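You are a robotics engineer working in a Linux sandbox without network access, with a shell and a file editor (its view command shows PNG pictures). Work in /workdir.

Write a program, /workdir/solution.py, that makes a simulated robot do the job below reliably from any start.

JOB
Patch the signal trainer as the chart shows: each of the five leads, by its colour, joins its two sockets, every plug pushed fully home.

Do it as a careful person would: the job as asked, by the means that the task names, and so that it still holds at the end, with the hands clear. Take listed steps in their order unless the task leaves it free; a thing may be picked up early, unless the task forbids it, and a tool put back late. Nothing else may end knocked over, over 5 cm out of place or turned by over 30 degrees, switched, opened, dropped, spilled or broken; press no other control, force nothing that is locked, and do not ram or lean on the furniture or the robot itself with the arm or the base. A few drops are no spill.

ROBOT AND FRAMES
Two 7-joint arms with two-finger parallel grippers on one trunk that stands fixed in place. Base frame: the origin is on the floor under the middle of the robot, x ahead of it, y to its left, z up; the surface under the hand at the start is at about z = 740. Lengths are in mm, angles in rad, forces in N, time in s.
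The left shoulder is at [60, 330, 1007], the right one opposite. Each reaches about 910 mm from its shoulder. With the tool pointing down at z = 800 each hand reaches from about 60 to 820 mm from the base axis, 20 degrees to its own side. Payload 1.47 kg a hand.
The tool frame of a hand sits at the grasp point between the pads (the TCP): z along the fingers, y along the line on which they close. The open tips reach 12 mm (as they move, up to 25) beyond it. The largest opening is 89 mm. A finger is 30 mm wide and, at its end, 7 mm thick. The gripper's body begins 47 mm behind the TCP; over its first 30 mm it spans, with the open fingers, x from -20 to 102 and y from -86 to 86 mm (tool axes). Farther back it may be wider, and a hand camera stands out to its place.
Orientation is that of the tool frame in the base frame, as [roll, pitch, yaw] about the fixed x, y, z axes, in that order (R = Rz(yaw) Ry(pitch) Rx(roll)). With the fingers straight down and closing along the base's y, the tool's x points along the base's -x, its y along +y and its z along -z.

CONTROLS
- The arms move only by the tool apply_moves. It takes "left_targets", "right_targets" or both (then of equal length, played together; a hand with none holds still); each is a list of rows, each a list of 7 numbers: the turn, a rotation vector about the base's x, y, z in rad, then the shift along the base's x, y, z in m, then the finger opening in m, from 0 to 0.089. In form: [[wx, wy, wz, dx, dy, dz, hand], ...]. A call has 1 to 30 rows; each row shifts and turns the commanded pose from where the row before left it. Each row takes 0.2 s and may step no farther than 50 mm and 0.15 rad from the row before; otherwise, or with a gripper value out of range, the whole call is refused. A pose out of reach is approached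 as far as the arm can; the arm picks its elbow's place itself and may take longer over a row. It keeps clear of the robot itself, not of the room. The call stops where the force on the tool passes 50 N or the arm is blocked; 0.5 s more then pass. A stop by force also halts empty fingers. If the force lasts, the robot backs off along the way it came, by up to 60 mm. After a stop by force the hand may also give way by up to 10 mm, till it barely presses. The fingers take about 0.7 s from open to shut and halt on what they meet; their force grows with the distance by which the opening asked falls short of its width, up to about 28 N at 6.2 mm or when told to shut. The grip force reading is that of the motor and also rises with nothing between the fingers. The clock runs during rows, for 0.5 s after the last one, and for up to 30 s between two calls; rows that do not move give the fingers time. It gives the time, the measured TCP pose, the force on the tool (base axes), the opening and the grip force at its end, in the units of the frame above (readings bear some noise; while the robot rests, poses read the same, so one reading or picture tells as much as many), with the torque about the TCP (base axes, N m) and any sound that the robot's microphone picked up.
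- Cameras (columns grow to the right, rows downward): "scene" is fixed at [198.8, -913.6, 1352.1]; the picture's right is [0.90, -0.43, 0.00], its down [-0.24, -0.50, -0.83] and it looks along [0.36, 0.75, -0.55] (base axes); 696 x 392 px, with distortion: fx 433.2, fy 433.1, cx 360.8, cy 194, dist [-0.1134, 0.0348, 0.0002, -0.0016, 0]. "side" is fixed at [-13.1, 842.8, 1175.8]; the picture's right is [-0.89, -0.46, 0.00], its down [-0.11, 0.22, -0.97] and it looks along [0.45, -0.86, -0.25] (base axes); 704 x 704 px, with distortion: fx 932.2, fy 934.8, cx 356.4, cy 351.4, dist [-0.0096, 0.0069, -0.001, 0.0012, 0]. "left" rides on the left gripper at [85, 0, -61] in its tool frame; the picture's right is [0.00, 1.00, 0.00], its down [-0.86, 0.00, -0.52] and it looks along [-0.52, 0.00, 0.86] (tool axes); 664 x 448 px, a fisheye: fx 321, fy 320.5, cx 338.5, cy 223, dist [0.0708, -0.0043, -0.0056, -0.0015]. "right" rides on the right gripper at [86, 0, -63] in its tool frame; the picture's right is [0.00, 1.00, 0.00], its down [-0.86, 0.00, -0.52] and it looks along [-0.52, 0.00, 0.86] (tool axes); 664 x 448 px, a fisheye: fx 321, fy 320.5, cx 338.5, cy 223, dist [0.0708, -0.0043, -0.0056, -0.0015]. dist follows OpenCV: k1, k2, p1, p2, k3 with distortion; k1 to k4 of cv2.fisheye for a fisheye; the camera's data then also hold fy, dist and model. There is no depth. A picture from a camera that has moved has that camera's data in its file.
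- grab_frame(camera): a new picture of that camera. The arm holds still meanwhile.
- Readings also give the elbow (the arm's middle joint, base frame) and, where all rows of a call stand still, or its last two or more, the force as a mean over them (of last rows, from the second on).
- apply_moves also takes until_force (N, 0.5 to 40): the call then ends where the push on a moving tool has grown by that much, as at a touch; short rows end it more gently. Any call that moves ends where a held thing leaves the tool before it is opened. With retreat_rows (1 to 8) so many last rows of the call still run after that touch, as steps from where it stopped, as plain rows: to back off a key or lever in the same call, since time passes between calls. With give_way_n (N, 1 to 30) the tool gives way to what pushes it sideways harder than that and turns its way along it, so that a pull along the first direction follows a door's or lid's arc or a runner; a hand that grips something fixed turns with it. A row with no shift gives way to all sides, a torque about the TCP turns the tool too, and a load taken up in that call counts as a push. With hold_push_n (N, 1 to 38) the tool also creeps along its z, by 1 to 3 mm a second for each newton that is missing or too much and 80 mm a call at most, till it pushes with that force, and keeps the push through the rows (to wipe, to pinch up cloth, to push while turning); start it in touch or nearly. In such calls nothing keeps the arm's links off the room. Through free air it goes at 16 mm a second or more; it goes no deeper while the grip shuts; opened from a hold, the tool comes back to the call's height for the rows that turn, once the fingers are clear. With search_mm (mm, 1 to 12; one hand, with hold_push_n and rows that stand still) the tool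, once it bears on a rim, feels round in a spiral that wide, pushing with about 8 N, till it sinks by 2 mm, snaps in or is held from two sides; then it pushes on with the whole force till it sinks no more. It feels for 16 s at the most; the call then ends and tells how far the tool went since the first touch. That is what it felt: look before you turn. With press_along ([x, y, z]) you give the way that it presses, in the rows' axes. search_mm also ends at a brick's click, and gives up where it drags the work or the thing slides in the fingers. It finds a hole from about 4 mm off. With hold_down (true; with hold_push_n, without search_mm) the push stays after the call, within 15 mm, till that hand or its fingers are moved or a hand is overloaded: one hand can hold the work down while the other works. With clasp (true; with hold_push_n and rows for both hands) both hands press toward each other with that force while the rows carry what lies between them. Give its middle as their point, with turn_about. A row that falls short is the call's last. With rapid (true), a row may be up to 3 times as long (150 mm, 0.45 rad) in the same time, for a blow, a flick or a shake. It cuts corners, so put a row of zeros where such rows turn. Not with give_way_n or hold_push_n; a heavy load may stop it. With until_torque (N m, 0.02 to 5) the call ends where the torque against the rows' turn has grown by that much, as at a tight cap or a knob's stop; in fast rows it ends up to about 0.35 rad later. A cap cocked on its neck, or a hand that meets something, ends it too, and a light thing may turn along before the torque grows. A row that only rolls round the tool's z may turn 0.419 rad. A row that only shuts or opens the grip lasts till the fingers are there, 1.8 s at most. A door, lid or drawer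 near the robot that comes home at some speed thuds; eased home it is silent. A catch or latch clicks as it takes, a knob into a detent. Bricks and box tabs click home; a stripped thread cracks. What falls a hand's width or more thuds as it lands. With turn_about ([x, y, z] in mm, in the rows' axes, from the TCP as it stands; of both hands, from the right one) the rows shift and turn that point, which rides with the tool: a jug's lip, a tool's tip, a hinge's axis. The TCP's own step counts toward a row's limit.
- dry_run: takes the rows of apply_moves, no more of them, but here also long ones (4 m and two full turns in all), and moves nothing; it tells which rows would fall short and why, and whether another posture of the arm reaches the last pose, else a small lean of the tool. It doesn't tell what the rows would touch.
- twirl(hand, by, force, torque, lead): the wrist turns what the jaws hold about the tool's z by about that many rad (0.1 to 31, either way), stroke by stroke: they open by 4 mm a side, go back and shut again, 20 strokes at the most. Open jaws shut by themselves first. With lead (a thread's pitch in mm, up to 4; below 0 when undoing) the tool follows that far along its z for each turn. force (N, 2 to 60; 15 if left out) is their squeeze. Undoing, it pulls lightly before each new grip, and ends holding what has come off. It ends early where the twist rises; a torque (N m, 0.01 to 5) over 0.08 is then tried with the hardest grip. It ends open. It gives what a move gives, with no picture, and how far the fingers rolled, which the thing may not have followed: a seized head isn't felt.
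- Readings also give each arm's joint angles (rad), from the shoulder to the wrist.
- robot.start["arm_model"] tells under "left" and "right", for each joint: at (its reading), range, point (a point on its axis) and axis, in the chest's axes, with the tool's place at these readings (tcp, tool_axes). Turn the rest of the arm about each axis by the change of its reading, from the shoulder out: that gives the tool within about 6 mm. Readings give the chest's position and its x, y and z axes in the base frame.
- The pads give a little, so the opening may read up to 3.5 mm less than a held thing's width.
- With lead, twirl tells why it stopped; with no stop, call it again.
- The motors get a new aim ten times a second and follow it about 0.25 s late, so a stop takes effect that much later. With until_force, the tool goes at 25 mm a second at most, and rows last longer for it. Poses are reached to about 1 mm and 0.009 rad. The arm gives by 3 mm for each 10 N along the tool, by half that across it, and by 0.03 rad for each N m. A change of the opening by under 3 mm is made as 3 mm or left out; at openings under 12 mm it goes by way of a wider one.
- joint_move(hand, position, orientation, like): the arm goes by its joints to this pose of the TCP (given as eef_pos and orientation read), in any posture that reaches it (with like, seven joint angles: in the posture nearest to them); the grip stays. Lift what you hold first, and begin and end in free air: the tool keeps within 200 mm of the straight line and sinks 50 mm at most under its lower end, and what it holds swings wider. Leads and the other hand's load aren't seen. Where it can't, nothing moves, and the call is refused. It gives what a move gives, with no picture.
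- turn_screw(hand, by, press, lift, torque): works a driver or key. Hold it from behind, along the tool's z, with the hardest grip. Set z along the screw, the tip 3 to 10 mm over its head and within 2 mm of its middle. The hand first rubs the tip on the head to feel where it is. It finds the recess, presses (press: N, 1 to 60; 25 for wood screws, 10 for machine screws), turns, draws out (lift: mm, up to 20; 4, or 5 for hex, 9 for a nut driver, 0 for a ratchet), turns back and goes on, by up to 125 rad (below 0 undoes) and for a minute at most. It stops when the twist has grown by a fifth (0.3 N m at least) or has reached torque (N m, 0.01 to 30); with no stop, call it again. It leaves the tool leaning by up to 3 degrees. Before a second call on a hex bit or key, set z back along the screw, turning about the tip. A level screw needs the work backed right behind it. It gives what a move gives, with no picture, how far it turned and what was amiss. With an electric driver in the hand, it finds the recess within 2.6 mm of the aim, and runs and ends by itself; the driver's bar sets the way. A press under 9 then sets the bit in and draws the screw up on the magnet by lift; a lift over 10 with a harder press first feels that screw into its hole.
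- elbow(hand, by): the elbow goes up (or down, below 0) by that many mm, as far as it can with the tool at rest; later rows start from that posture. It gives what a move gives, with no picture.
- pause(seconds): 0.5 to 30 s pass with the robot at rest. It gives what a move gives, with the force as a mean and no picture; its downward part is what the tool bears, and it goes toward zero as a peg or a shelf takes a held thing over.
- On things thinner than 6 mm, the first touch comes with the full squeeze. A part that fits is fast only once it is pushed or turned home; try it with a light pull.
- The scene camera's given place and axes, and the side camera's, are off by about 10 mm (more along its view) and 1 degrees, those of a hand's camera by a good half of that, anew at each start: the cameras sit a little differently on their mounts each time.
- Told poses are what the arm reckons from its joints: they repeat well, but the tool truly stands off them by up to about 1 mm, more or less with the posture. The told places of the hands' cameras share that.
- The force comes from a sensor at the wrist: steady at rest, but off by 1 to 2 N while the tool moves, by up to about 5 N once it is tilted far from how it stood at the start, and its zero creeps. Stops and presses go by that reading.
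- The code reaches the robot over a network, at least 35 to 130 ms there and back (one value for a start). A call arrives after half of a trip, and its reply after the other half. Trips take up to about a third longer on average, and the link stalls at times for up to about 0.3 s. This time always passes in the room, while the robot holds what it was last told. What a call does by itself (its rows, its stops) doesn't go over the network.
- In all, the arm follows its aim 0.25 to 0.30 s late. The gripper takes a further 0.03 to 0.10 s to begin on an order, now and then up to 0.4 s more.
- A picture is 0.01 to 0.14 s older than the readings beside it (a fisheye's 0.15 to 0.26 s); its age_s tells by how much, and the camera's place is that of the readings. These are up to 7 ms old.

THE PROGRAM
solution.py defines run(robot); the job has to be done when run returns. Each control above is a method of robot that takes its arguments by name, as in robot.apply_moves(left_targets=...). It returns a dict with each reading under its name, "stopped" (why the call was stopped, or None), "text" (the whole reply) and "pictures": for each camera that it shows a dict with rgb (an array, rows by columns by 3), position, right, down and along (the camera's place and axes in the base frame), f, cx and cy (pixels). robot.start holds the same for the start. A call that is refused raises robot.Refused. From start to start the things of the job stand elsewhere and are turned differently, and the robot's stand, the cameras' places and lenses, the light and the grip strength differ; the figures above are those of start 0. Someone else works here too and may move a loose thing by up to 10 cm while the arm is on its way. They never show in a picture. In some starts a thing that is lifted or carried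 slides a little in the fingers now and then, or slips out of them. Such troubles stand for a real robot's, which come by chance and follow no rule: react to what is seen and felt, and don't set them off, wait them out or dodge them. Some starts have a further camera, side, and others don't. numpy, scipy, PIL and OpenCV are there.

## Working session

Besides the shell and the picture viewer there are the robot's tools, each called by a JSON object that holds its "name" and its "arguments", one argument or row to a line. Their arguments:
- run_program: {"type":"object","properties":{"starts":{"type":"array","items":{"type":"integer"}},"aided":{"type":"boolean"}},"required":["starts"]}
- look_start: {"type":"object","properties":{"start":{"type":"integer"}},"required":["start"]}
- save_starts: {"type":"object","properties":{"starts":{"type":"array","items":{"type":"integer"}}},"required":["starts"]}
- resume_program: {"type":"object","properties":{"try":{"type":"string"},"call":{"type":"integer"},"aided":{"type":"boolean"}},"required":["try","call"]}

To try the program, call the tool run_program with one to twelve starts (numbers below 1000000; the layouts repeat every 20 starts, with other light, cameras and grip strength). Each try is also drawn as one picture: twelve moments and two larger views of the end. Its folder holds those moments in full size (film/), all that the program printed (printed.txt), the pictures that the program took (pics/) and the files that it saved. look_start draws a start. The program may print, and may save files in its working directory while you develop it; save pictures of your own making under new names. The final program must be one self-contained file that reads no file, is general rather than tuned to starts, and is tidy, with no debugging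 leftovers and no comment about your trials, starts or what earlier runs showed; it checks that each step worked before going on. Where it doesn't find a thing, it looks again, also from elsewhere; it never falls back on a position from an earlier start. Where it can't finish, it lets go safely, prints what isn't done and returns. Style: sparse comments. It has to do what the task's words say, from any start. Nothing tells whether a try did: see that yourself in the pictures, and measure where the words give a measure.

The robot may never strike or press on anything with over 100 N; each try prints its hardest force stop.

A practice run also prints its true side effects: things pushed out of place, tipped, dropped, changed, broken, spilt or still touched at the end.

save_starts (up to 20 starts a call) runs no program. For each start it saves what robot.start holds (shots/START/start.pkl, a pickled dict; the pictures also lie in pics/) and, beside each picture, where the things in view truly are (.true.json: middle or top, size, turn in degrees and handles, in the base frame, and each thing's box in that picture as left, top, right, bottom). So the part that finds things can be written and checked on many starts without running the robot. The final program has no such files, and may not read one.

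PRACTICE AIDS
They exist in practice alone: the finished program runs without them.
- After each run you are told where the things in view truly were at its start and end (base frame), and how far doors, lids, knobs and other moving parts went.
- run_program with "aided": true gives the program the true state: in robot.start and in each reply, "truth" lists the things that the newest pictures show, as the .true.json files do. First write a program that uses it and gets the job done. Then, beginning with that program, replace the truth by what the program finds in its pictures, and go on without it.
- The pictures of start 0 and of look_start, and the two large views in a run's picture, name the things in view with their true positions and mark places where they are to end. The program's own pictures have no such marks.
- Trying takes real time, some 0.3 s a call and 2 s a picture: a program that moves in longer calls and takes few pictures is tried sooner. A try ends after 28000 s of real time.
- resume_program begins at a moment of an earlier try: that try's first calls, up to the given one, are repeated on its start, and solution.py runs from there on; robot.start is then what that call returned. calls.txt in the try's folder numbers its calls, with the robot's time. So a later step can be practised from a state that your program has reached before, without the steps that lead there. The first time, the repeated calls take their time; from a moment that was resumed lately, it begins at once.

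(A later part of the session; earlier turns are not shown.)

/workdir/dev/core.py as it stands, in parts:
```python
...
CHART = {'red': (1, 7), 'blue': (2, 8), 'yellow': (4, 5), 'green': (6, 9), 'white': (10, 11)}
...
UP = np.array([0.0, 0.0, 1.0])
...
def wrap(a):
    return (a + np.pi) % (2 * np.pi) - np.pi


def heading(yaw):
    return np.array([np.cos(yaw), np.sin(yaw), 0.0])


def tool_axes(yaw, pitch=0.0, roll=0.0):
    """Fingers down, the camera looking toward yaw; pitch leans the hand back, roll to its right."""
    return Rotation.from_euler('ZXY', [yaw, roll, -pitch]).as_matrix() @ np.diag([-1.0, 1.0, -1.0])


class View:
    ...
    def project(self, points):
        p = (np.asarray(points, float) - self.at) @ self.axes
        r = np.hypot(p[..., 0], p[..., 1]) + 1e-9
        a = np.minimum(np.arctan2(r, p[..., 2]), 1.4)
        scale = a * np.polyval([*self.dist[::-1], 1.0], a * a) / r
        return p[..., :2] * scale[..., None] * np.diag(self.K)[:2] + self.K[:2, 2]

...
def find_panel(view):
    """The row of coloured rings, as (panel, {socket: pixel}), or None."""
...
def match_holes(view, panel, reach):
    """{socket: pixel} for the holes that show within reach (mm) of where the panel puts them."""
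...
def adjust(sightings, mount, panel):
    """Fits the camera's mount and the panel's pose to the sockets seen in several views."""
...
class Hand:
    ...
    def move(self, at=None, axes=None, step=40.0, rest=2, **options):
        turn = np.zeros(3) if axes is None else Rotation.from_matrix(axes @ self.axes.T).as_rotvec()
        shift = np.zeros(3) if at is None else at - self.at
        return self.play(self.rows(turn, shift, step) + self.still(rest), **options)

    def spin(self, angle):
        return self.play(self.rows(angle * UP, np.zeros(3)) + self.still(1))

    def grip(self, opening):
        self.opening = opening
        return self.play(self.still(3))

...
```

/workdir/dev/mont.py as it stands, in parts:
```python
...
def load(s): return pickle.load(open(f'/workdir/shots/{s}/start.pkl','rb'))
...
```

{"name": "run_program", "arguments": {
  "starts": [0,2,13]
}}

```text
start 0: the program ran to its end; ended at 28 s after 25 calls; force stops 0; side effects: none; picture: runs/004_start0/film.png
truly, at the start (base frame, mm): red patch lead middle [484.0, -251.0, 743.0]; red patch plug middle [478.0, -64.0, 747.0], turned -32.0 degrees; red patch plug middle [499.0, -438.0, 747.0], turned -147.0 degrees; blue patch lead middle [503.0, -242.0, 744.0]; blue patch plug middle [512.0, -63.0, 747.0], turned -151.0 degrees; blue patch plug middle [463.0, -417.0, 747.0], turned -122.0 degrees; yellow patch lead middle [390.0, -175.0, 743.0]; yellow patch plug middle [415.0, 11.0, 747.0], turned 4.0 degrees; yellow patch plug middle [366.0, -362.0, 747.0], turned 155.0 degrees; green patch lead middle [408.0, -276.0, 743.0]; green patch plug middle [420.0, -89.0, 747.0], turned 138.0 degrees; green patch plug middle [401.0, -464.0, 747.0], turned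 33.0 degrees; white patch lead middle [321.0, -231.0, 743.0]; white patch plug middle [330.0, -43.0, 747.0], turned 2.0 degrees; white patch plug middle [310.0, -419.0, 747.0], turned 171.0 degrees; iron yoke middle [459.0, 50.0, 753.0], turned -90.0 degrees
truly, at the end (base frame, mm): red patch lead middle [484.0, -251.0, 743.0]; red patch plug middle [478.0, -64.0, 747.0], turned -32.0 degrees; red patch plug middle [499.0, -438.0, 747.0], turned -147.0 degrees; blue patch lead middle [503.0, -242.0, 744.0]; blue patch plug middle [512.0, -63.0, 747.0], turned -151.0 degrees; blue patch plug middle [463.0, -417.0, 747.0], turned -122.0 degrees; yellow patch lead middle [390.0, -175.0, 743.0]; yellow patch plug middle [415.0, 11.0, 747.0], turned 4.0 degrees; yellow patch plug middle [366.0, -362.0, 747.0], turned 155.0 degrees; green patch lead middle [408.0, -276.0, 743.0]; green patch plug middle [420.0, -89.0, 747.0], turned 138.0 degrees; green patch plug middle [401.0, -464.0, 747.0], turned 33.0 degrees; white patch lead middle [321.0, -231.0, 743.0]; white patch plug middle [330.0, -43.0, 747.0], turned 2.0 degrees; white patch plug middle [310.0, -419.0, 747.0], turned 171.0 degrees; signal trainer middle [631.0, -271.0, 795.0], turned -83.0 degrees
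start [ 421.9 -482.3 1083.1] [-1.138 -0.367  0.604  2.     0.208  1.449  2.55 ] [60.0, -258.9, 1295.9] None
[ 569.00216155 -284.30203311  785.        ] 0.13585974823579258 [0, 1, 2, 3, 4, 5, 6, 7, 8, 9]
cal [ 448.9 -361.   960. ] [-0.932 -0.367  0.778  2.32   0.286  1.108  2.423] [48.0, -251.8, 1293.9] None
[ 573.02887407 -283.05109886  785.        ] [0, 3, 4, 5, 6, 7, 8, 9]
cal [ 480.2 -447.7  859.7] [-1.004  0.058  0.733  2.327 -0.051  0.77   1.986] [120.0, -358.0, 1297.0] None
[ 573.86569125 -287.00335012  785.        ] [0, 1, 2, 3, 4, 5, 6, 7, 8, 9]
cal [ 500.1 -445.6  860.3] [-1.007 -0.016  0.707  2.477  0.522  0.466  2.   ] [108.2, -342.0, 1301.1] None
[ 570.70259404 -289.21168225  785.        ] [0, 1, 2, 3, 4, 5, 7, 8, 9]
cal [ 482.8 -315.9  860. ] [-0.888 -0.014  0.756  2.429  0.66   0.768  2.164] [110.0, -334.1, 1299.8] None
[ 571.84791654 -282.47348992  785.        ] [0, 1, 2, 3, 4, 5, 6, 7, 9]
cal [ 482.6 -316.7  859.8] [-1.152 -0.225  1.297  2.515 -0.187  0.557  2.88 ] [85.2, -262.0, 1296.0] None
[ 576.08801512 -282.16087821  785.        ] [3, 4, 5, 6, 7, 8, 9]
cal [ 468.8 -217.3  850.6] [-0.737 -0.066  0.974  2.491  0.319  0.581  2.114] [96.9, -305.0, 1301.1] None
[ 578.39911695 -278.25147974  785.        ] [0, 1, 2, 3, 4, 5, 6, 7]
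cal [ 472.6 -470.   899.9] [-0.925 -0.028  0.593  2.271  0.023  0.901  1.264] [104.9, -341.2, 1300.9] None
[ 578.20773968 -284.32970212  785.        ] [0, 2, 3, 4, 5, 7, 8, 9]
[ 3.72854745  0.32905864 -1.55336475] [-0.61525451  0.12774135  0.56965054] [ 576.94560269 -276.76494095  785.42410294] 6.967661413049337 0.0997679300430434
[ 3.94019996  0.40658986 -1.68344193] [-0.59753314  0.10686235  0.5962309 ] [ 576.28892094 -276.83167628  785.46586343] 6.963833378989103 0.09471884335147251 [10, 10, 11, 11, 9, 8, 9]
fingers [ 420.5 -396.   899.6] [-0.972 -0.148  0.857  2.328 -0.054  1.115  2.517] [87.9, -299.7, 1302.0] None
fingers [ 420.5 -396.   899.6] [-0.972 -0.148  0.857  2.328 -0.054  1.115  2.517] [87.9, -299.7, 1302.0] None
fingers [ 420.5 -396.   899.6] [-0.972 -0.148  0.857  2.328 -0.054  1.115  2.517] [87.9, -299.7, 1302.0] None
fingers [ 420.5 -396.   899.6] [-0.972 -0.148  0.857  2.328 -0.054  1.115  2.517] [87.9, -299.7, 1302.0] None
36.693533420562744

start 2: the program ran to its end; ended at 27 s after 25 calls; force stops 0; side effects: none; picture: runs/004_start2/film.png
truly, at the start (base frame, mm): red patch lead middle [627.0, -235.0, 743.0]; red patch plug middle [632.0, -47.0, 747.0], turned -5.0 degrees; red patch plug middle [622.0, -423.0, 747.0], turned 178.0 degrees; blue patch lead middle [554.0, -210.0, 743.0]; blue patch plug middle [567.0, -23.0, 747.0], turned -175.0 degrees; blue patch plug middle [542.0, -398.0, 747.0], turned -12.0 degrees; yellow patch lead middle [473.0, -230.0, 743.0]; yellow patch plug middle [473.0, -42.0, 747.0], turned -19.0 degrees; yellow patch plug middle [473.0, -418.0, 747.0], turned -165.0 degrees; green patch lead middle [510.0, -230.0, 743.0]; green patch plug middle [510.0, -42.0, 747.0],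 turned -156.0 degrees; green patch plug middle [510.0, -418.0, 747.0], turned -20.0 degrees; white patch lead middle [432.0, -227.0, 743.0]; white patch plug middle [431.0, -39.0, 747.0], turned 5.0 degrees; white patch plug middle [432.0, -415.0, 747.0], turned 174.0 degrees; brass thumb nut middle [469.0, 68.0, 747.0], turned -90.0 degrees
truly, at the end (base frame, mm): red patch lead middle [627.0, -235.0, 743.0]; red patch plug middle [632.0, -47.0, 747.0], turned -5.0 degrees; red patch plug middle [622.0, -423.0, 747.0], turned 178.0 degrees; blue patch lead middle [554.0, -210.0, 743.0]; blue patch plug middle [567.0, -23.0, 747.0], turned -175.0 degrees; blue patch plug middle [542.0, -398.0, 747.0], turned -12.0 degrees; yellow patch lead middle [473.0, -230.0, 743.0]; yellow patch plug middle [473.0, -42.0, 747.0], turned -19.0 degrees; yellow patch plug middle [473.0, -418.0, 747.0], turned -165.0 degrees; green patch lead middle [510.0, -230.0, 743.0]; green patch plug middle [510.0, -42.0, 747.0], turned -156.0 degrees; green patch plug middle [510.0, -418.0, 747.0], turned -20.0 degrees; white patch lead middle [432.0, -227.0, 743.0]; white patch plug middle [431.0, -39.0, 747.0], turned 5.0 degrees; white patch plug middle [432.0, -415.0, 747.0], turned 174.0 degrees; signal trainer middle [751.0, -207.0, 795.0], turned -98.0 degrees
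start [ 350.9 -301.9 1096.6] [ 1.285 -0.946 -0.66   2.178 -0.532  1.763 -2.396] [29.8, -544.0, 1212.0] None
[ 706.02687999 -201.981858    785.        ] -0.14762773758101244 [2, 3, 4, 5, 6, 7, 8, 9]
cal [ 569.  -241.9  959.8] [ 2.131 -0.644 -1.674  1.829 -0.67   1.302 -2.618] [200.2, -455.0, 1238.1] None
[ 702.45585845 -200.35218558  785.        ] [0, 2, 3, 4, 5, 6, 7, 8, 9]
cal [ 574.3 -334.6  860.5] [ 1.969 -1.162 -1.566  1.92  -1.183  1.44  -3.056] [212.0, -558.2, 1122.9] None
[ 705.66473236 -194.25121456  785.        ] [1, 3, 4, 5, 6, 7, 8, 9]
cal [ 594.7 -336.6  860.2] [ 1.78  -1.154 -1.576  2.155 -1.449  1.072 -2.426] [167.1, -581.0, 1125.1] None
[ 707.85742549 -192.93330634  785.        ] [0, 1, 2, 3, 4, 5, 7, 8, 9]
cal [ 614.2 -209.4  859.7] [ 2.033 -1.316 -1.599  1.997 -1.283  1.011 -2.356] [234.0, -561.1, 1079.1] None
[ 702.96735452 -200.69005738  785.        ] [0, 1, 2, 3, 4, 5, 6, 7, 8, 9]
cal [ 614.3 -209.   859.6] [ 2.539 -1.021 -1.777  1.693 -1.304  1.56  -2.433] [300.1, -432.1, 1150.9] None
[ 703.42899897 -199.02672307  785.        ] [3, 4, 5, 6, 7, 8, 9]
cal [ 629.  -109.3  850.6] [ 2.499 -1.237 -1.662  1.693 -1.3    1.274 -2.84 ] [314.0, -455.0, 1099.1] None
[ 701.33504976 -201.60521476  785.        ] [0, 1, 2, 3, 4, 5, 6, 7]
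cal [ 606.2 -191.8  867.2] [ 2.321 -1.574 -1.326  1.803 -1.541  1.696 -3.06 ] [297.1, -509.9, 1019.0] None
[ 701.44942498 -198.58974305  785.        ] [0, 1, 2, 3, 4, 5, 6, 7, 8, 9]
[ 0.14440922 -1.56901469  2.1494924 ] [ 0.21132861  0.11175627 -0.46114921] [ 696.91190667 -200.00955575  785.90217199] -7.7466445339077215 0.15177406314825248
[ 0.16634421 -1.47320147  1.9894352 ] [ 0.21438154  0.08115444 -0.43896937] [ 696.36134347 -200.07759029  786.03413304] -7.759167083932644 0.11731625932335987 [10, 11, 12, 12, 9, 8, 11]
fingers [ 515.  -276.6  900.1] [ 2.224 -1.431 -1.293  1.813 -1.241  2.042 -2.686] [275.1, -528.1, 1062.1] None
fingers [ 514.9 -276.5  900.1] [ 2.224 -1.431 -1.293  1.813 -1.241  2.042 -2.686] [275.1, -528.1, 1062.1] None
fingers [ 514.9 -276.5  900.1] [ 2.224 -1.431 -1.293  1.813 -1.241  2.042 -2.686] [275.1, -528.1, 1062.1] None
fingers [ 514.9 -276.5  900.1] [ 2.224 -1.431 -1.293  1.813 -1.241  2.042 -2.686] [275.1, -528.1, 1062.1] None
34.75859498977661

start 13: the program ran to its end; ended at 29 s after 25 calls; force stops 0; side effects: none; picture: runs/004_start13/film.png
truly, at the start (base frame, mm): red patch lead middle [505.0, -269.0, 744.0]; red patch plug middle [561.0, -92.0, 747.0], turned -39.0 degrees; red patch plug middle [491.0, -454.0, 747.0], turned 173.0 degrees; blue patch lead middle [468.0, -171.0, 744.0]; blue patch plug middle [506.0, 12.0, 747.0], turned -161.0 degrees; blue patch plug middle [451.0, -359.0, 747.0], turned 32.0 degrees; yellow patch lead middle [373.0, -230.0, 743.0]; yellow patch plug middle [373.0, -42.0, 747.0], turned -19.0 degrees; yellow patch plug middle [373.0, -418.0, 747.0], turned -165.0 degrees; green patch lead middle [495.0, -175.0, 743.0]; green patch plug middle [468.0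, 9.0, 747.0], turned -142.0 degrees; green patch plug middle [528.0, -359.0, 747.0], turned -13.0 degrees; white patch lead middle [305.0, -164.0, 743.0]; white patch plug middle [304.0, 24.0, 747.0], turned 5.0 degrees; white patch plug middle [305.0, -352.0, 747.0], turned 174.0 degrees; brass thumb nut middle [369.0, 68.0, 747.0], turned -90.0 degrees
truly, at the end (base frame, mm): red patch lead middle [505.0, -269.0, 744.0]; red patch plug middle [561.0, -92.0, 747.0], turned -39.0 degrees; red patch plug middle [491.0, -454.0, 747.0], turned 173.0 degrees; blue patch lead middle [468.0, -171.0, 744.0]; blue patch plug middle [506.0, 12.0, 747.0], turned -161.0 degrees; blue patch plug middle [451.0, -359.0, 747.0], turned 32.0 degrees; yellow patch lead middle [373.0, -230.0, 743.0]; yellow patch plug middle [373.0, -42.0, 747.0], turned -19.0 degrees; yellow patch plug middle [373.0, -418.0, 747.0], turned -165.0 degrees; green patch lead middle [495.0, -175.0, 743.0]; green patch plug middle [468.0, 9.0, 747.0], turned -142.0 degrees; green patch plug middle [528.0, -359.0, 747.0], turned -13.0 degrees; white patch lead middle [305.0, -164.0, 743.0]; white patch plug middle [304.0, 24.0, 747.0], turned 5.0 degrees; white patch plug middle [305.0, -352.0, 747.0], turned 174.0 degrees; signal trainer middle [628.0, -199.0, 795.0], turned -91.0 degrees
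start [ 410.3 -491.7 1081.6] [-1.162 -0.391  0.59   2.025  0.215  1.45   2.506] [57.9, -252.9, 1293.9] None
[ 579.17635331 -214.81041287  785.        ] -0.005526934981367006 [0, 1, 2, 3, 4, 5, 7, 8, 9]
cal [ 448.7 -274.   959.7] [-0.937 -0.454  0.969  2.3    0.405  1.148  2.69 ] [34.9, -222.0, 1283.0] None
[ 582.21136109 -208.35076256  785.        ] [0, 1, 2, 3, 4, 5, 6, 7, 8, 9]
cal [ 468.6 -364.1  859.8] [-1.054 -0.063  0.969  2.417  0.08   0.761  2.218] [103.0, -318.0, 1301.1] None
[ 582.97726248 -204.18020497  785.        ] [3, 4, 5, 6, 7, 8, 9]
cal [ 488.1 -364.9  859.7] [-0.935 -0.166  0.876  2.608  0.667  0.374  2.248] [83.0, -294.0, 1302.1] None
[ 587.03963423 -204.34806562  785.        ] [0, 1, 2, 3, 4, 5, 6, 7, 8, 9]
cal [ 488.8 -234.2  860.8] [-0.819 -0.042  0.922  2.47   0.757  0.62   2.426] [103.8, -316.0, 1301.0] None
[ 580.82070595 -206.77432116  785.        ] [0, 1, 2, 3, 4, 5, 6, 7, 9]
cal [ 488.8 -234.   859.6] [-1.356e+00 -3.530e-01  1.691e+00  2.367e+00 -2.000e-03  6.960e-01
  3.061e+00] [88.0, -213.9, 1279.9] None
[ 587.46673563 -203.39606825  785.        ] [4, 5, 6, 7, 8, 9]
cal [ 489.8 -135.1  850.9] [-1.651 -0.199  2.056  2.332  0.449  0.604  2.346] [113.2, -252.0, 1289.0] None
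[ 586.25566032 -197.97362581  785.        ] [0, 1, 2, 3, 4, 5, 6, 7, 8]
cal [ 458.3 -383.6  899.5] [-2.016  0.398  1.937  2.377 -0.456  0.963  1.977] [63.2, -438.1, 1283.9] None
[ 582.12599027 -195.85625318  785.        ] [1, 3, 4, 5, 7, 8, 9]
[ 6.98299686 -7.91659689 -7.13792517] [-0.25251241  0.4600339  -0.01210528] [ 573.04988583 -199.62108227  785.600845  ] -0.3736129011117936 0.20982929028485842
[ 6.80616801 -8.13851238 -7.29639495] [-0.29169372  0.49773252 -0.01236364] [ 572.24447041 -199.76794643  785.72804493] -0.3662130569920909 0.21840982449492685 [11, 9, 12, 11, 8, 9, 10]
fingers [ 401.1 -298.9  900.1] [-2.054  0.243  2.239  2.368 -0.286  1.196  2.981] [78.2, -383.2, 1298.9] None
fingers [ 401.1 -298.9  900.1] [-2.054  0.243  2.239  2.368 -0.286  1.196  2.981] [78.2, -383.2, 1298.9] None
fingers [ 401.1 -298.9  900.1] [-2.054  0.243  2.239  2.368 -0.286  1.196  2.981] [78.2, -383.2, 1298.9] None
fingers [ 401.1 -298.9  900.1] [-2.054  0.243  2.239  2.368 -0.286  1.196  2.981] [78.1, -384.0, 1299.1] None
36.70963954925537
```

```bash
cd /workdir/runs; ls; cat 00[45]*/printed.txt
```

```text
002_start13
003_start0
004_start0
004_start13
004_start2
start [ 421.9 -482.3 1083.1] [-1.138 -0.367  0.604  2.     0.208  1.449  2.55 ] [60.0, -258.9, 1295.9] None
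[ 569.00216155 -284.30203311  785.        ] 0.13585974823579258 [0, 1, 2, 3, 4, 5, 6, 7, 8, 9]
cal [ 448.9 -361.   960. ] [-0.932 -0.367  0.778  2.32   0.286  1.108  2.423] [48.0, -251.8, 1293.9] None
[ 573.02887407 -283.05109886  785.        ] [0, 3, 4, 5, 6, 7, 8, 9]
cal [ 480.2 -447.7  859.7] [-1.004  0.058  0.733  2.327 -0.051  0.77   1.986] [120.0, -358.0, 1297.0] None
[ 573.86569125 -287.00335012  785.        ] [0, 1, 2, 3, 4, 5, 6, 7, 8, 9]
cal [ 500.1 -445.6  860.3] [-1.007 -0.016  0.707  2.477  0.522  0.466  2.   ] [108.2, -342.0, 1301.1] None
[ 570.70259404 -289.21168225  785.        ] [0, 1, 2, 3, 4, 5, 7, 8, 9]
cal [ 482.8 -315.9  860. ] [-0.888 -0.014  0.756  2.429  0.66   0.768  2.164] [110.0, -334.1, 1299.8] None
[ 571.84791654 -282.47348992  785.        ] [0, 1, 2, 3, 4, 5, 6, 7, 9]
cal [ 482.6 -316.7  859.8] [-1.152 -0.225  1.297  2.515 -0.187  0.557  2.88 ] [85.2, -262.0, 1296.0] None
[ 576.08801512 -282.16087821  785.        ] [3, 4, 5, 6, 7, 8, 9]
cal [ 468.8 -217.3  850.6] [-0.737 -0.066  0.974  2.491  0.319  0.581  2.114] [96.9, -305.0, 1301.1] None
[ 578.39911695 -278.25147974  785.        ] [0, 1, 2, 3, 4, 5, 6, 7]
cal [ 472.6 -470.   899.9] [-0.925 -0.028  0.593  2.271  0.023  0.901  1.264] [104.9, -341.2, 1300.9] None
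[ 578.20773968 -284.32970212  785.        ] [0, 2, 3, 4, 5, 7, 8, 9]
[ 3.72854745  0.32905864 -1.55336475] [-0.61525451  0.12774135  0.56965054] [ 576.94560269 -276.76494095  785.42410294] 6.967661413049337 0.0997679300430434
[ 3.94019996  0.40658986 -1.68344193] [-0.59753314  0.10686235  0.5962309 ] [ 576.28892094 -276.83167628  785.46586343] 6.963833378989103 0.09471884335147251 [10, 10, 11, 11, 9, 8, 9]
fingers [ 420.5 -396.   899.6] [-0.972 -0.148  0.857  2.328 -0.054  1.115  2.517] [87.9, -299.7, 1302.0] None
fingers [ 420.5 -396.   899.6] [-0.972 -0.148  0.857  2.328 -0.054  1.115  2.517] [87.9, -299.7, 1302.0] None
fingers [ 420.5 -396.   899.6] [-0.972 -0.148  0.857  2.328 -0.054  1.115  2.517] [87.9, -299.7, 1302.0] None
fingers [ 420.5 -396.   899.6] [-0.972 -0.148  0.857  2.328 -0.054  1.115  2.517] [87.9, -299.7, 1302.0] None
36.693533420562744
start [ 410.3 -491.7 1081.6] [-1.162 -0.391  0.59   2.025  0.215  1.45   2.506] [57.9, -252.9, 1293.9] None
[ 579.17635331 -214.81041287  785.        ] -0.005526934981367006 [0, 1, 2, 3, 4, 5, 7, 8, 9]
cal [ 448.7 -274.   959.7] [-0.937 -0.454  0.969  2.3    0.405  1.148  2.69 ] [34.9, -222.0, 1283.0] None
[ 582.21136109 -208.35076256  785.        ] [0, 1, 2, 3, 4, 5, 6, 7, 8, 9]
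cal [ 468.6 -364.1  859.8] [-1.054 -0.063  0.969  2.417  0.08   0.761  2.218] [103.0, -318.0, 1301.1] None
[ 582.97726248 -204.18020497  785.        ] [3, 4, 5, 6, 7, 8, 9]
cal [ 488.1 -364.9  859.7] [-0.935 -0.166  0.876  2.608  0.667  0.374  2.248] [83.0, -294.0, 1302.1] None
[ 587.03963423 -204.34806562  785.        ] [0, 1, 2, 3, 4, 5, 6, 7, 8, 9]
cal [ 488.8 -234.2  860.8] [-0.819 -0.042  0.922  2.47   0.757  0.62   2.426] [103.8, -316.0, 1301.0] None
[ 580.82070595 -206.77432116  785.        ] [0, 1, 2, 3, 4, 5, 6, 7, 9]
cal [ 488.8 -234.   859.6] [-1.356e+00 -3.530e-01  1.691e+00  2.367e+00 -2.000e-03  6.960e-01
  3.061e+00] [88.0, -213.9, 1279.9] None
[ 587.46673563 -203.39606825  785.        ] [4, 5, 6, 7, 8, 9]
cal [ 489.8 -135.1  850.9] [-1.651 -0.199  2.056  2.332  0.449  0.604  2.346] [113.2, -252.0, 1289.0] None
[ 586.25566032 -197.97362581  785.        ] [0, 1, 2, 3, 4, 5, 6, 7, 8]
cal [ 458.3 -383.6  899.5] [-2.016  0.398  1.937  2.377 -0.456  0.963  1.977] [63.2, -438.1, 1283.9] None
[ 582.12599027 -195.85625318  785.        ] [1, 3, 4, 5, 7, 8, 9]
[ 6.98299686 -7.91659689 -7.13792517] [-0.25251241  0.4600339  -0.01210528] [ 573.04988583 -199.62108227  785.600845  ] -0.3736129011117936 0.20982929028485842
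[ 6.80616801 -8.13851238 -7.29639495] [-0.29169372  0.49773252 -0.01236364] [ 572.24447041 -199.76794643  785.72804493] -0.3662130569920909 0.21840982449492685 [11, 9, 12, 11, 8, 9, 10]
fingers [ 401.1 -298.9  900.1] [-2.054  0.243  2.239  2.368 -0.286  1.196  2.981] [78.2, -383.2, 1298.9] None
fingers [ 401.1 -298.9  900.1] [-2.054  0.243  2.239  2.368 -0.286  1.196  2.981] [78.2, -383.2, 1298.9] None
fingers [ 401.1 -298.9  900.1] [-2.054  0.243  2.239  2.368 -0.286  1.196  2.981] [78.2, -383.2, 1298.9] None
fingers [ 401.1 -298.9  900.1] [-2.054  0.243  2.239  2.368 -0.286  1.196  2.981] [78.1, -384.0, 1299.1] None
36.70963954925537
start [ 350.9 -301.9 1096.6] [ 1.285 -0.946 -0.66   2.178 -0.532  1.763 -2.396] [29.8, -544.0, 1212.0] None
[ 706.02687999 -201.981858    785.        ] -0.14762773758101244 [2, 3, 4, 5, 6, 7, 8, 9]
cal [ 569.  -241.9  959.8] [ 2.131 -0.644 -1.674  1.829 -0.67   1.302 -2.618] [200.2, -455.0, 1238.1] None
[ 702.45585845 -200.35218558  785.        ] [0, 2, 3, 4, 5, 6, 7, 8, 9]
cal [ 574.3 -334.6  860.5] [ 1.969 -1.162 -1.566  1.92  -1.183  1.44  -3.056] [212.0, -558.2, 1122.9] None
[ 705.66473236 -194.25121456  785.        ] [1, 3, 4, 5, 6, 7, 8, 9]
cal [ 594.7 -336.6  860.2] [ 1.78  -1.154 -1.576  2.155 -1.449  1.072 -2.426] [167.1, -581.0, 1125.1] None
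[ 707.85742549 -192.93330634  785.        ] [0, 1, 2, 3, 4, 5, 7, 8, 9]
cal [ 614.2 -209.4  859.7] [ 2.033 -1.316 -1.599  1.997 -1.283  1.011 -2.356] [234.0, -561.1, 1079.1] None
[ 702.96735452 -200.69005738  785.        ] [0, 1, 2, 3, 4, 5, 6, 7, 8, 9]
cal [ 614.3 -209.   859.6] [ 2.539 -1.021 -1.777  1.693 -1.304  1.56  -2.433] [300.1, -432.1, 1150.9] None
[ 703.42899897 -199.02672307  785.        ] [3, 4, 5, 6, 7, 8, 9]
cal [ 629.  -109.3  850.6] [ 2.499 -1.237 -1.662  1.693 -1.3    1.274 -2.84 ] [314.0, -455.0, 1099.1] None
[ 701.33504976 -201.60521476  785.        ] [0, 1, 2, 3, 4, 5, 6, 7]
cal [ 606.2 -191.8  867.2] [ 2.321 -1.574 -1.326  1.803 -1.541  1.696 -3.06 ] [297.1, -509.9, 1019.0] None
[ 701.44942498 -198.58974305  785.        ] [0, 1, 2, 3, 4, 5, 6, 7, 8, 9]
[ 0.14440922 -1.56901469  2.1494924 ] [ 0.21132861  0.11175627 -0.46114921] [ 696.91190667 -200.00955575  785.90217199] -7.7466445339077215 0.15177406314825248
[ 0.16634421 -1.47320147  1.9894352 ] [ 0.21438154  0.08115444 -0.43896937] [ 696.36134347 -200.07759029  786.03413304] -7.759167083932644 0.11731625932335987 [10, 11, 12, 12, 9, 8, 11]
fingers [ 515.  -276.6  900.1] [ 2.224 -1.431 -1.293  1.813 -1.241  2.042 -2.686] [275.1, -528.1, 1062.1] None
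fingers [ 514.9 -276.5  900.1] [ 2.224 -1.431 -1.293  1.813 -1.241  2.042 -2.686] [275.1, -528.1, 1062.1] None
fingers [ 514.9 -276.5  900.1] [ 2.224 -1.431 -1.293  1.813 -1.241  2.042 -2.686] [275.1, -528.1, 1062.1] None
fingers [ 514.9 -276.5  900.1] [ 2.224 -1.431 -1.293  1.813 -1.241  2.042 -2.686] [275.1, -528.1, 1062.1] None
34.75859498977661
```

```bash
cd /workdir; cat > dev/meas.py <<'E'
import sys,pickle; sys.path.insert(0,'dev')
from core import *
_,mount,panel=pickle.load(open('runs/004_start0/log.pkl','rb'))
log=pickle.load(open('runs/003_start0/log.pkl','rb'))
V=[(r,View(q['pictures']['right'],mount)) for r,q in log if 'right' in q['pictures']]
def rect(v,o,ex,ey,w,h,s=8):
    X,Y=np.meshgrid((np.arange(w*s)+.5)/s-w/2,(np.arange(h*s)+.5)/s-h/2)
    uv=v.project(o+X[...,None]*ex+Y[...,None]*ey).astype(np.float32)
    im=cv2.remap(v.rgb,uv[...,0],uv[...,1],cv2.INTER_CUBIC); im=(255*(im/255)**.6).astype(np.uint8)
    for k in range(-w//2+1,w//2):
        x=int((k+w/2)*s); cv2.line(im,(x,0),(x,14 if k%10==0 else 9 if k%5==0 else 4),(255,255,0),1)
    for k in range(-h//2+1,h//2):
        y=int((k+h/2)*s); cv2.line(im,(0,y),(14 if k%10==0 else 9 if k%5==0 else 4,y),(255,255,0),1)
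    return im
X,Y,Z=np.eye(3)
r=[]
r.append(np.hstack([rect(V[5][1],np.array([463,-417,747.]),-Y,-X,80,30),rect(V[4][1],np.array([463,-417,747.]),-Y,-X,80,30)]))
r.append(np.hstack([rect(V[5][1],np.array([499,-438,747.]),-Y,-X,80,30),rect(V[4][1],panel.sockets[8]-17.5*panel.left,-panel.left,-Z,80,30)]))
def fing(v,rr,x):
    R=Rotation.from_euler('xyz',rr['right_orientation']).as_matrix(); p=np.array(rr['right_eef_pos'])
    return rect(v,p+R@[x,0,0],-R[:,1],R[:,2],80,60)
r.append(np.hstack([fing(V[5][1],V[5][0],15),fing(V[6][1],V[6][0],15)]))
cv2.imwrite('view/a.png',np.vstack(r)[...,::-1]); print(V[5][1].at,V[4][1].at)
E
python3 dev/meas.py
```

```text
[ 423.56635091 -396.26201135  864.55321386] [ 406.83900359 -396.05895191  861.06598473]
```

View /workdir/view/a.png

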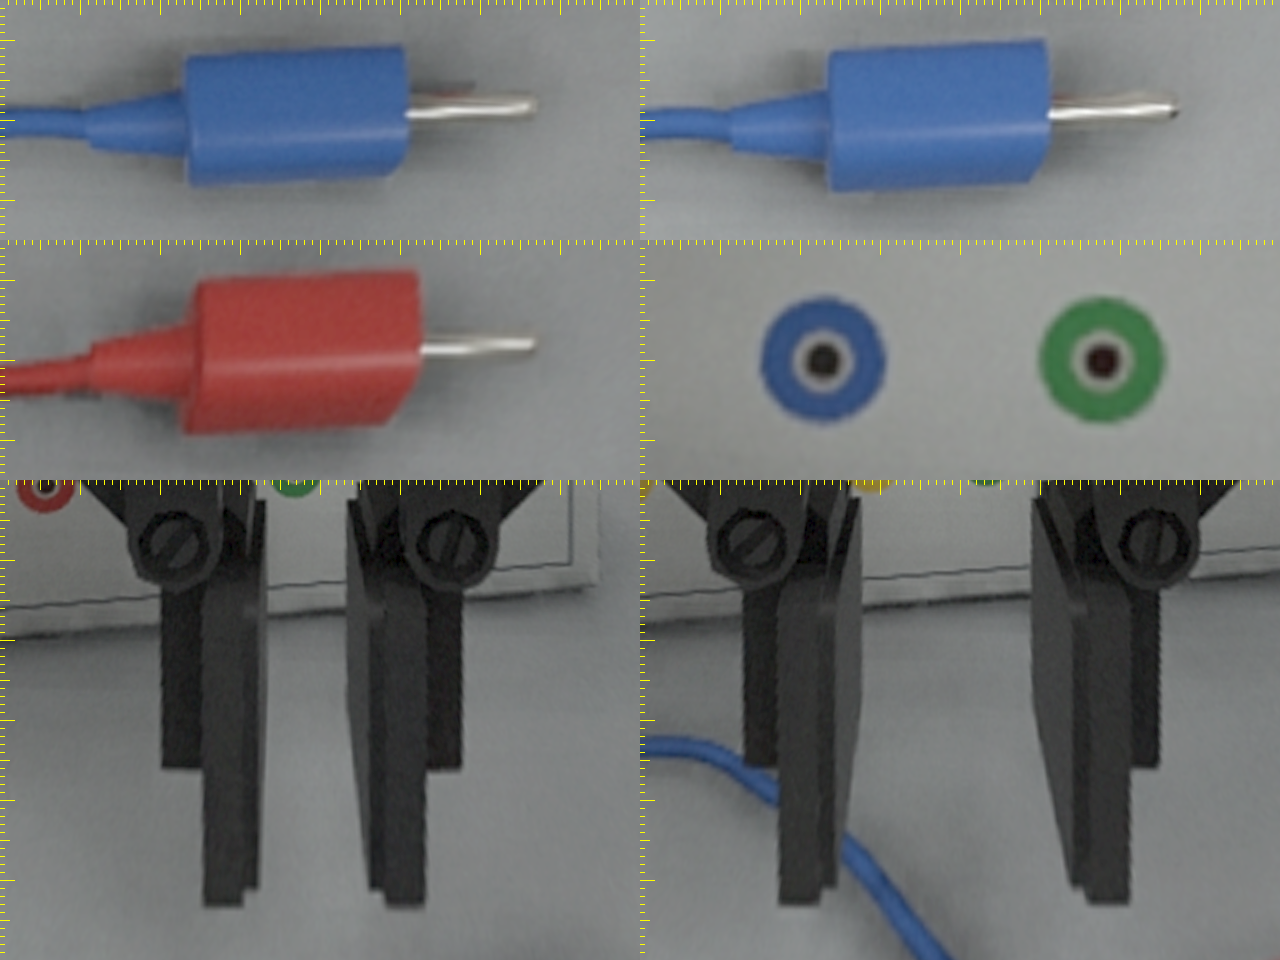

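```bash
cd /workdir; cat >> dev/core.py <<'E'
E
cat > dev/exp1.py <<'E'
import sys, pickle, time
sys.path.insert(0,'/workdir/dev')
from core import *
D=np.radians
np.set_printoptions(precision=1,suppress=True)
SH=np.array([60,-330.])
def run(robot):
    F=open('log.txt','w')
    def P(*a): print(*a,file=F,flush=True)
    L=Hand(robot,'left'); H=Hand(robot,'right'); log=[]; T={}
    def snap(tag):
        r=robot.grab_frame(camera='right'); v=View(r['pictures']['right'],H.mount)
        T['t']=r.get('truth'); log.append((tag,v,H.at,H.axes,H.width,T['t'])); return v
    def yawof(): return np.arctan2(-H.axes[1,0],-H.axes[0,0])
    def goto(p,yaw,pitch=0,roll=0,side=0):
        az=np.arctan2(*(p[:2]-SH)[::-1]); j=wrap(np.pi+az-yaw)
        if side*j<0 and abs(j)>np.pi-D(12): j+=2*np.pi*side
        el=np.array(H.reply['right_elbow']); phi=np.arctan2(*(H.at-el)[1::-1])
        want=-(j-H.joints[6])+az-phi; d=wrap(yaw-yawof()); d+=2*np.pi*round((want-d)/2/np.pi)
        if abs(d)>2.5:
            e=d-np.sign(d)*1.5; H.spin(e)
        H.move(p,tool_axes(yaw,pitch,roll),rest=3)
        P('goto',p,'turn',round(np.degrees(d)),'err',H.at-p,round(np.degrees(wrap(yawof()-yaw)),1),np.round(H.joints,2).tolist(),H.reply['right_elbow'],H.reply['stopped'])
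    def plugs(c):
        t=T['t']; t=t['things'] if isinstance(t,dict) else t
        lead=[x for x in t if x['name']==c+' patch lead']; out=[]
        for x in t:
            if x['name']==c+' patch plug':
                p=np.array(x['centre']); cs=np.array(lead[0]['corners']); q=cs[np.linalg.norm(cs-p,axis=1).argmin()]
                out.append((p,np.arctan2(*(p-q)[1::-1])))
        return out
    L.move(np.array([400,250,1130.]))
    v=snap('start'); panel,seen=find_panel(v)
    S=[]; sg=np.sign(H.joints[6])
    for along,back,z,yaw,pitch,roll in [(-60,130,960,25,0,0),(-100,90,860,25,20,0),(-20,90,860,25,15,20),(-20,90,860,35,0,-20),(-170,120,900,80,0,0)]:
        H.move(panel.middle*[1,1,0]+sg*along*panel.left-back*panel.inward+z*UP,tool_axes(panel.yaw+sg*D(yaw),D(pitch),sg*D(roll)),rest=3)
        v=snap('cal'); f=find_panel(v)
        if f: S.append((v,f[1]))
    mount,panel,e=adjust(S,np.zeros(6),panel)
    S=[(v,match_holes(v,panel,2)) for v,_ in S]
    mount,panel,e=adjust(S,mount,panel); H.mount=mount; P(mount[:3],np.degrees(mount[3:]),panel.middle,np.degrees(panel.yaw),e,[len(s) for _,s in S])
    H.grip(24)
    try:
      for c in ('red','blue','green','yellow','white'):
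        for end in (1,0):
            k=CHART[c][end]; P('==',c,k)
            o=panel.middle*[1,1,0]-110*panel.inward+1000*UP
            goto(o,panel.yaw+D(25)*np.sign(H.joints[6])); snap('over')
            pl=[p for p in plugs(c) if p[0][2]<770]; P(plugs(c)); p,yaw=min(pl,key=lambda p:p[0][1])
            g=p-9*heading(yaw); g[2]=766.6
            goto(g*[1,1,0]+900*UP,yaw); goto(g+30*UP,yaw); snap('hover')
            H.move(g,rest=1,until_force=6); P('down',H.at-g,H.force,H.reply['stopped'])
            H.grip(0); P('grip',H.width,H.reply['right_grasp_force'],H.force); snap('gripped')
            H.move(g*[1,1,0]+880*UP); snap('lifted')
            s=panel.sockets[k]+19.6*UP
            goto((s-75*panel.inward)*[1,1,0]+880*UP,panel.yaw,side=np.sign(wrap(yaw-panel.yaw)))
            goto(s-42*panel.inward,panel.yaw,side=np.sign(H.joints[6])); snap('front'); P(plugs(c))
            for d in ([36,33,30,27,24,22,20,18,16] if c=='red' else [16]):
                H.move(s-d*panel.inward,until_force=25,step=3); P(d,'depth',round((s-H.at)@panel.inward,1),H.force,H.width,H.reply['stopped'],[l for l in H.reply['text'].split('\n') if 'sound' in l or 'click' in l])
                if H.reply['stopped']: break
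            snap('in'); P(plugs(c),panel.sockets[k]-12*panel.inward)
            H.grip(24); H.move(H.at+80*UP-10*panel.inward); snap('left')
      goto(o,panel.yaw+D(25)*np.sign(H.joints[6])); snap('over')
    finally:
        for l in log: l[1]._hsv=None
        pickle.dump((log,mount,panel),open('log.pkl','wb'))
E
cp dev/exp1.py solution.py
```

```text
(no output)
```

{"name": "run_program", "arguments": {
  "starts": [11],
  "aided": true
}}

```text
start 11: the program ran to its end; ended at 316 s after 219 calls; force stops 1, the hardest at 50 N; side effects: none; picture: runs/005_start11/film.png
truly, at the start (base frame, mm): red patch lead middle [619.0, -186.0, 743.0]; red patch plug middle [633.0, 2.0, 747.0], turned -7.0 degrees; red patch plug middle [604.0, -373.0, 747.0], turned 175.0 degrees; blue patch lead middle [571.0, -203.0, 743.0]; blue patch plug middle [586.0, -16.0, 747.0], turned -176.0 degrees; blue patch plug middle [555.0, -390.0, 747.0], turned -13.0 degrees; yellow patch lead middle [467.0, -226.0, 743.0]; yellow patch plug middle [467.0, -38.0, 747.0], turned 3.0 degrees; yellow patch plug middle [467.0, -414.0, 747.0], turned 174.0 degrees; green patch lead middle [519.0, -221.0, 743.0]; green patch plug middle [526.0, -33.0, 747.0], turned 177.0 degrees; green patch plug middle [513.0, -409.0, 747.0], turned 3.0 degrees; white patch lead middle [404.0, -189.0, 743.0]; white patch plug middle [406.0, -1.0, 747.0], turned 4.0 degrees; white patch plug middle [400.0, -377.0, 747.0], turned 173.0 degrees; brass thumb nut middle [469.0, 68.0, 747.0], turned -90.0 degrees
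truly, at the end (base frame, mm): red patch lead middle [630.0, -187.0, 743.0]; red patch plug middle [633.0, 1.0, 747.0], turned 110.0 degrees; red patch plug middle [604.0, -373.0, 747.0], turned 68.0 degrees; blue patch lead middle [635.0, -153.0, 765.0]; blue patch plug middle [675.0, -68.0, 786.0], turned -103.0 degrees; blue patch plug middle [662.0, -277.0, 786.0], turned 95.0 degrees; yellow patch lead middle [560.0, -148.0, 760.0]; yellow patch plug middle [642.0, -137.0, 753.0], turned -120.0 degrees; yellow patch plug middle [669.0, -172.0, 786.0], turned 145.0 degrees; green patch lead middle [617.0, -206.0, 765.0]; green patch plug middle [662.0, -207.0, 786.0], turned -144.0 degrees; green patch plug middle [655.0, -312.0, 786.0], turned 91.0 degrees; white patch lead middle [550.0, -357.0, 765.0]; white patch plug middle [652.0, -347.0, 786.0], turned 168.0 degrees; white patch plug middle [652.0, -382.0, 786.0], turned 163.0 degrees; signal trainer middle [733.0, -195.0, 795.0], turned -94.0 degrees
```

```bash
cd /workdir/runs; cat 005*/log.txt | sed 's/np.float64//g; s/array//g' | cut -c1-190 | head -90
```

```text
[-1.6 -0.7  1. ] [-0.2  0.3 -0.2] [ 677.7 -191.7  785. ] -4.106054292741273 0.10744158755770172 [10, 10, 10, 12, 9]
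== red 7
goto [ 568.  -183.8 1000. ] turn -55 err [ 0.  -0.2 -0.1] 0.1 [0.74, 0.2, -0.52, 1.72, 0.11, 1.24, 2.97] [154.0, -279.2, 1285.2] None
[(([633.,   2., 747.]), (1.4940244355251187)), (([ 604., -373.,  747.]), (-1.6475682180646747))]
goto [ 604.7 -364.   900. ] turn 245 err [-0.3 -0.9 -1.1] -0.0 [0.18, 0.33, -0.27, 1.83, 0.1, 1.0, -1.63] [203.2, -317.9, 1267.8] None
goto [ 604.7 -364.   796.6] turn 0 err [-0.8  1.6 13.2] -0.0 [0.15, 0.46, -0.23, 1.92, 0.15, 0.78, -1.65] [236.0, -315.0, 1247.1] stopped in row 5 (right hand): the force on the tool passed 
down [ 0.2  0.9 43.7] [-0.4 -0.3  1.1] stopped in row 1 (right hand): the force on the tool changed by as much as was asked; the commanded pose now lies on the row's line, as far along as th
grip 0.0 22.5 [-0.1 -0.2  0.1]
goto [ 599.1 -238.7  880. ] turn 90 err [-0.8 -0.   0.1] -0.3 [0.1, 0.34, 0.07, 1.86, -0.03, 0.94, -2.88] [206.1, -311.1, 1266.0] None
goto [ 632.  -241.   804.6] turn 0 err [ 0.8  0.2 -0.2] 0.3 [0.12, 0.56, 0.04, 1.76, -0.03, 0.83, -2.9] [259.1, -303.9, 1227.0] None
[(([633.,   2., 747.]), (1.4940244355251187)), (([ 604., -373.,  747.]), (-1.6475682180646747))]
36 depth 36.2 [0.1 0.  0.1] 0.0 None []
33 depth 33.3 [-0.1 -0.2 -0.1] 0.0 None []
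30 depth 30.0 [ 0.1 -0.2  0.3] 0.0 None []
27 depth 27.0 [-0.1 -0.5  0.2] 0.0 None []
24 depth 23.9 [ 0.2 -0.3  0. ] 0.0 None []
22 depth 21.7 [-0.1  0.   0.1] 0.0 None []
20 depth 20.4 [-0.3  0.  -0. ] 0.0 None []
18 depth 17.5 [ 0.3 -0.2  0.2] 0.0 None []
16 depth 16.0 [0.1 0.  0. ] 0.0 None []
[(([633.,   2., 747.]), (1.4940244355251187)), (([ 604., -373.,  747.]), (-1.6475682180646747))] [ 661.9 -243.2  785. ]
== red 1
goto [ 568.  -183.8 1000. ] turn -25 err [ 0.  -0.7 -0.5] -0.2 [0.22, 0.18, 0.06, 1.72, -0.01, 1.24, -2.34] [161.0, -304.0, 1286.1] None
[(([633.,   2., 747.]), (1.4940244355251187)), (([ 604., -373.,  747.]), (-1.6475682180646747))]
goto [ 604.7 -364.   900. ] turn -65 err [0.1 0.6 0. ] 0.3 [0.13, 0.32, -0.21, 1.84, 0.08, 0.98, -1.61] [201.1, -323.0, 1269.1] None
goto [ 604.7 -364.   796.6] turn 0 err [ 2.5  0.2 10.5] -0.3 [0.1, 0.44, -0.18, 1.96, 0.12, 0.69, -1.63] [232.0, -320.9, 1250.0] None
down [ 3.8  0.5 39.9] [-1.   0.7  1.7] stopped in row 1 (right hand): the force on the tool changed by as much as was asked; the commanded pose now lies on the row's line, as far along as th
grip 0.0 23.0 [-0.1  0.1  0.5]
goto [614.1 -29.2 880. ] turn 91 err [0.2 0.2 0.6] -0.2 [0.35, 0.64, 0.2, 1.41, -0.13, 1.1, -2.5] [258.0, -246.0, 1211.9] None
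goto [647.1 -31.6 804.6] turn 0 err [-0.1 -0.   0. ] 0.3 [0.35, 0.84, 0.18, 1.3, -0.16, 1.03, -2.52] [293.9, -234.9, 1165.0] None
[(([633.,   2., 747.]), (1.4940244355251187)), (([ 604., -373.,  747.]), (-1.6475682180646747))]
36 depth 35.8 [-0.  -0.1  0.1] 0.0 None []
33 depth 33.3 [-0.  -0.2  0.1] 0.0 None []
30 depth 30.0 [0.1 0.  0.1] 0.0 None []
27 depth 27.3 [0.  0.  0.1] 0.0 None []
24 depth 24.0 [ 0.  -0.1 -0.1] 0.0 None []
22 depth 21.9 [-0.  -0.2 -0.2] 0.0 None []
20 depth 20.1 [ 0.1 -0.1  0. ] 0.0 None []
18 depth 17.7 [ 0.1 -0.1  0.1] 0.0 None []
16 depth 16.4 [ 0. -0.  0.] 0.0 None []
[(([633.,   2., 747.]), (1.4940244355251187)), (([ 604., -373.,  747.]), (-1.6475682180646747))] [677.  -33.7 785. ]
== blue 8
goto [ 568.  -183.8 1000. ] turn -25 err [ 0.1  0.5 -0.5] -0.1 [0.2, 0.18, 0.09, 1.72, -0.02, 1.24, -2.34] [162.0, -304.9, 1286.0] None
[(([586., -16., 747.]), (1.4909663410826592)), (([ 555., -390.,  747.]), (-1.6475682180646747))]
goto [ 555.7 -381.   900. ] turn -65 err [-0.2 -0.8 -0.7] 0.1 [0.02, 0.17, -0.13, 2.04, 0.03, 0.93, -1.62] [160.1, -335.1, 1287.0] None
goto [ 555.7 -381.   796.6] turn 0 err [-0.4  0.4  0.6] 0.1 [0.0, 0.35, -0.11, 2.13, 0.06, 0.67, -1.64] [209.0, -334.9, 1265.0] None
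down [ 0.1 -0.2 -0.3] [ 0.  -0.3 -0.3] None
grip 14.5 27.4 [-0.1 -0.2 -0.1]
goto [ 596.6 -273.6  880. ] turn 90 err [ 1.  -0.5 -0.1] -0.3 [0.01, 0.32, 0.1, 1.88, -0.04, 0.93, -2.93] [203.0, -323.2, 1268.1] None
goto [ 629.5 -275.9  804.6] turn 0 err [-1.1 -0.5 -0.3] -0.1 [0.0, 0.54, 0.1, 1.8, -0.07, 0.81, -2.93] [254.0, -324.1, 1232.0] None
[(([591., -32., 747.]), (1.0240074859056492)), (([ 638., -276.,  786.]), (-0.07677189126977804))]
16 depth 19.8 [-10.4  -1.3   4. ] 14.5 None []
[(([591., -32., 747.]), (0.9723774333163594)), (([ 662., -277.,  786.]), (-0.07677189126977804))] [ 659.4 -278.1  785. ]
== blue 2
goto [ 568.  -183.8 1000. ] turn -25 err [-0.3 -0.3 -0.4] 0.2 [0.14, 0.18, 0.15, 1.72, -0.03, 1.24, -2.34] [162.1, -307.0, 1285.9] None
[(([591., -32., 747.]), (0.9723774333163594)), (([ 662., -277.,  786.]), (-0.07677189126977804))]
goto [585.9 -39.4 900. ] turn -275 err [-0.  -0.6  0.1] -0.1 [0.66, 0.51, -0.2, 1.56, 0.11, 1.09, 2.61] [214.0, -223.1, 1238.1] None
goto [585.9 -39.4 796.6] turn 0 err [ 0.9 -0.1 -0.5] -0.1 [0.65, 0.65, -0.18, 1.65, 0.14, 0.86, 2.59] [239.1, -204.9, 1209.2] None
down [-0.5  0.1  0.3] [ 0.  -0.6  0.1] None
grip 14.5 28.0 [-0.1 -0.7  0.4]
goto [611.6 -64.1 880. ] turn 300 err [ 0.3 -0.2  0. ] 0.4 [-0.07, 0.67, 0.7, 1.51, -0.46, 1.13, -2.36] [276.0, -311.2, 1211.0] None
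goto [644.6 -66.5 804.6] turn 0 err [ 0.  -0.  -0.5] -0.1 [-0.0, 0.87, 0.62, 1.39, -0.53, 1.06, -2.36] [310.9, -301.1, 1164.1] None
[(([653., -67., 785.]), (-0.3217505543966422)), (([ 662., -277.,  786.]), (-0.07677189126977804))]
16 depth 19.8 [-10.8  -1.9   3.8] 14.5 None []
[(([675., -68., 786.]), (-0.21866894587394195)), (([ 662., -277.,  786.]), (-0.07677189126977804))] [674.5 -68.6 785. ]
== green 9
goto [ 568.  -183.8 1000. ] turn -25 err [ 0.3  0.4 -0.4] -0.1 [-0.35, 0.23, 0.7, 1.72, -0.15, 1.25, -2.25] [171.2, -334.0, 1282.9] None
[(([526., -33., 747.]), (1.5323537367737086)), (([ 513., -409.,  747.]), (-1.6092389168160846))]
goto [ 513.3 -400.   900. ] turn -63 err [ 0.2 -0.8 -0.4] -0.2 [-0.57, 0.05, 0.42, 2.19, -0.03, 0.91, -1.66] [124.9, -346.0, 1297.0] None
goto [ 513.3 -400.   796.6] turn 0 err [-0.2  1.1  0. ] -0.2 [-0.53, 0.26, 0.38, 2.28, -0.17, 0.63, -1.56] [176.0, -376.0, 1277.2] None
down [ 0.1 -0.8  0. ] [-0.1 -0.1 -0.2] None
grip 14.5 28.7 [-0.1  0.  -0.2]
goto [ 594.1 -308.5  880. ] turn 88 err [-0.5  0.1 -0.2] 0.0 [-0.54, 0.37, 0.64, 1.9, -0.26, 0.95, -2.85] [200.9, -378.1, 1264.9] None
goto [ 627.  -310.8  804.6] turn 0 err [ 0.1 -0.2 -0.1] 0.1 [-0.44, 0.6, 0.54, 1.81, -0.4, 0.84, -2.78] [254.0, -391.9, 1224.0] None
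[(([528., -53., 747.]), (1.2610933822524404)), (([ 636., -311.,  785.]), (-0.07677189126977804))]
16 depth 22.4 [-18.2  -0.5   7.5] 14.5 None []
[(([528., -53., 747.]), (1.2120256565243244)), (([ 655., -312.,  786.]), (-0.07677189126977804))] [ 656.9 -313.   785. ]
== green 6
goto [ 568.  -183.8 1000. ] turn -25 err [-0.6 -0.8 -0.7] 0.0 [-0.32, 0.22, 0.66, 1.73, -0.14, 1.24, -2.26] [168.1, -332.2, 1283.9] None
[(([528., -53., 747.]), (1.2120256565243244)), (([ 655., -312.,  786.]), (-0.07677189126977804))]
goto [524.8 -61.4 900. ] turn -261 err [-0.  -0.4  0.3] 0.5 [0.28, 0.3, 0.27, 1.87, -0.09, 0.99, 2.51] [185.9, -279.9, 1271.9] None
goto [524.8 -61.4 796.6] turn 0 err [-0.2 -0.7  0.1] -0.1 [0.27, 0.47, 0.27, 1.96, -0.19, 0.74, 2.58] [227.0, -269.0, 1245.9] None
down [ 0.1  0.4 -0.3] [ 0.  -0.2 -0.1] None
grip 14.5 27.6 [-0.1 -0.1  0.1]
goto [ 601.6 -203.8  880. ] turn 287 err [-0.8 -0.1  0.9] -0.2 [-0.65, 0.65, 1.07, 1.78, -0.64, 1.1, -2.42] [244.0, -412.1, 1226.0] None
goto [ 634.5 -206.1  804.6] turn 0 err [-0.5  0.4  0.1] 0.0 [-0.51, 0.83, 0.92, 1.68, -0.76, 1.02, -2.4] [288.0, -409.1, 1181.1] None
[(([ 642., -206.,  786.]), (-1.376316210579791)), (([ 655., -312.,  786.]), (-0.07677189126977804))]
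16 depth 22.5 [-17.9  -2.2   7. ] 14.5 None []
[(([ 662., -207.,  786.]), (-1.118642464509121)), (([ 655., -312.,  786.]), (-0.07677189126977804))] [ 664.5 -208.3  785. ]
== yellow 5
```

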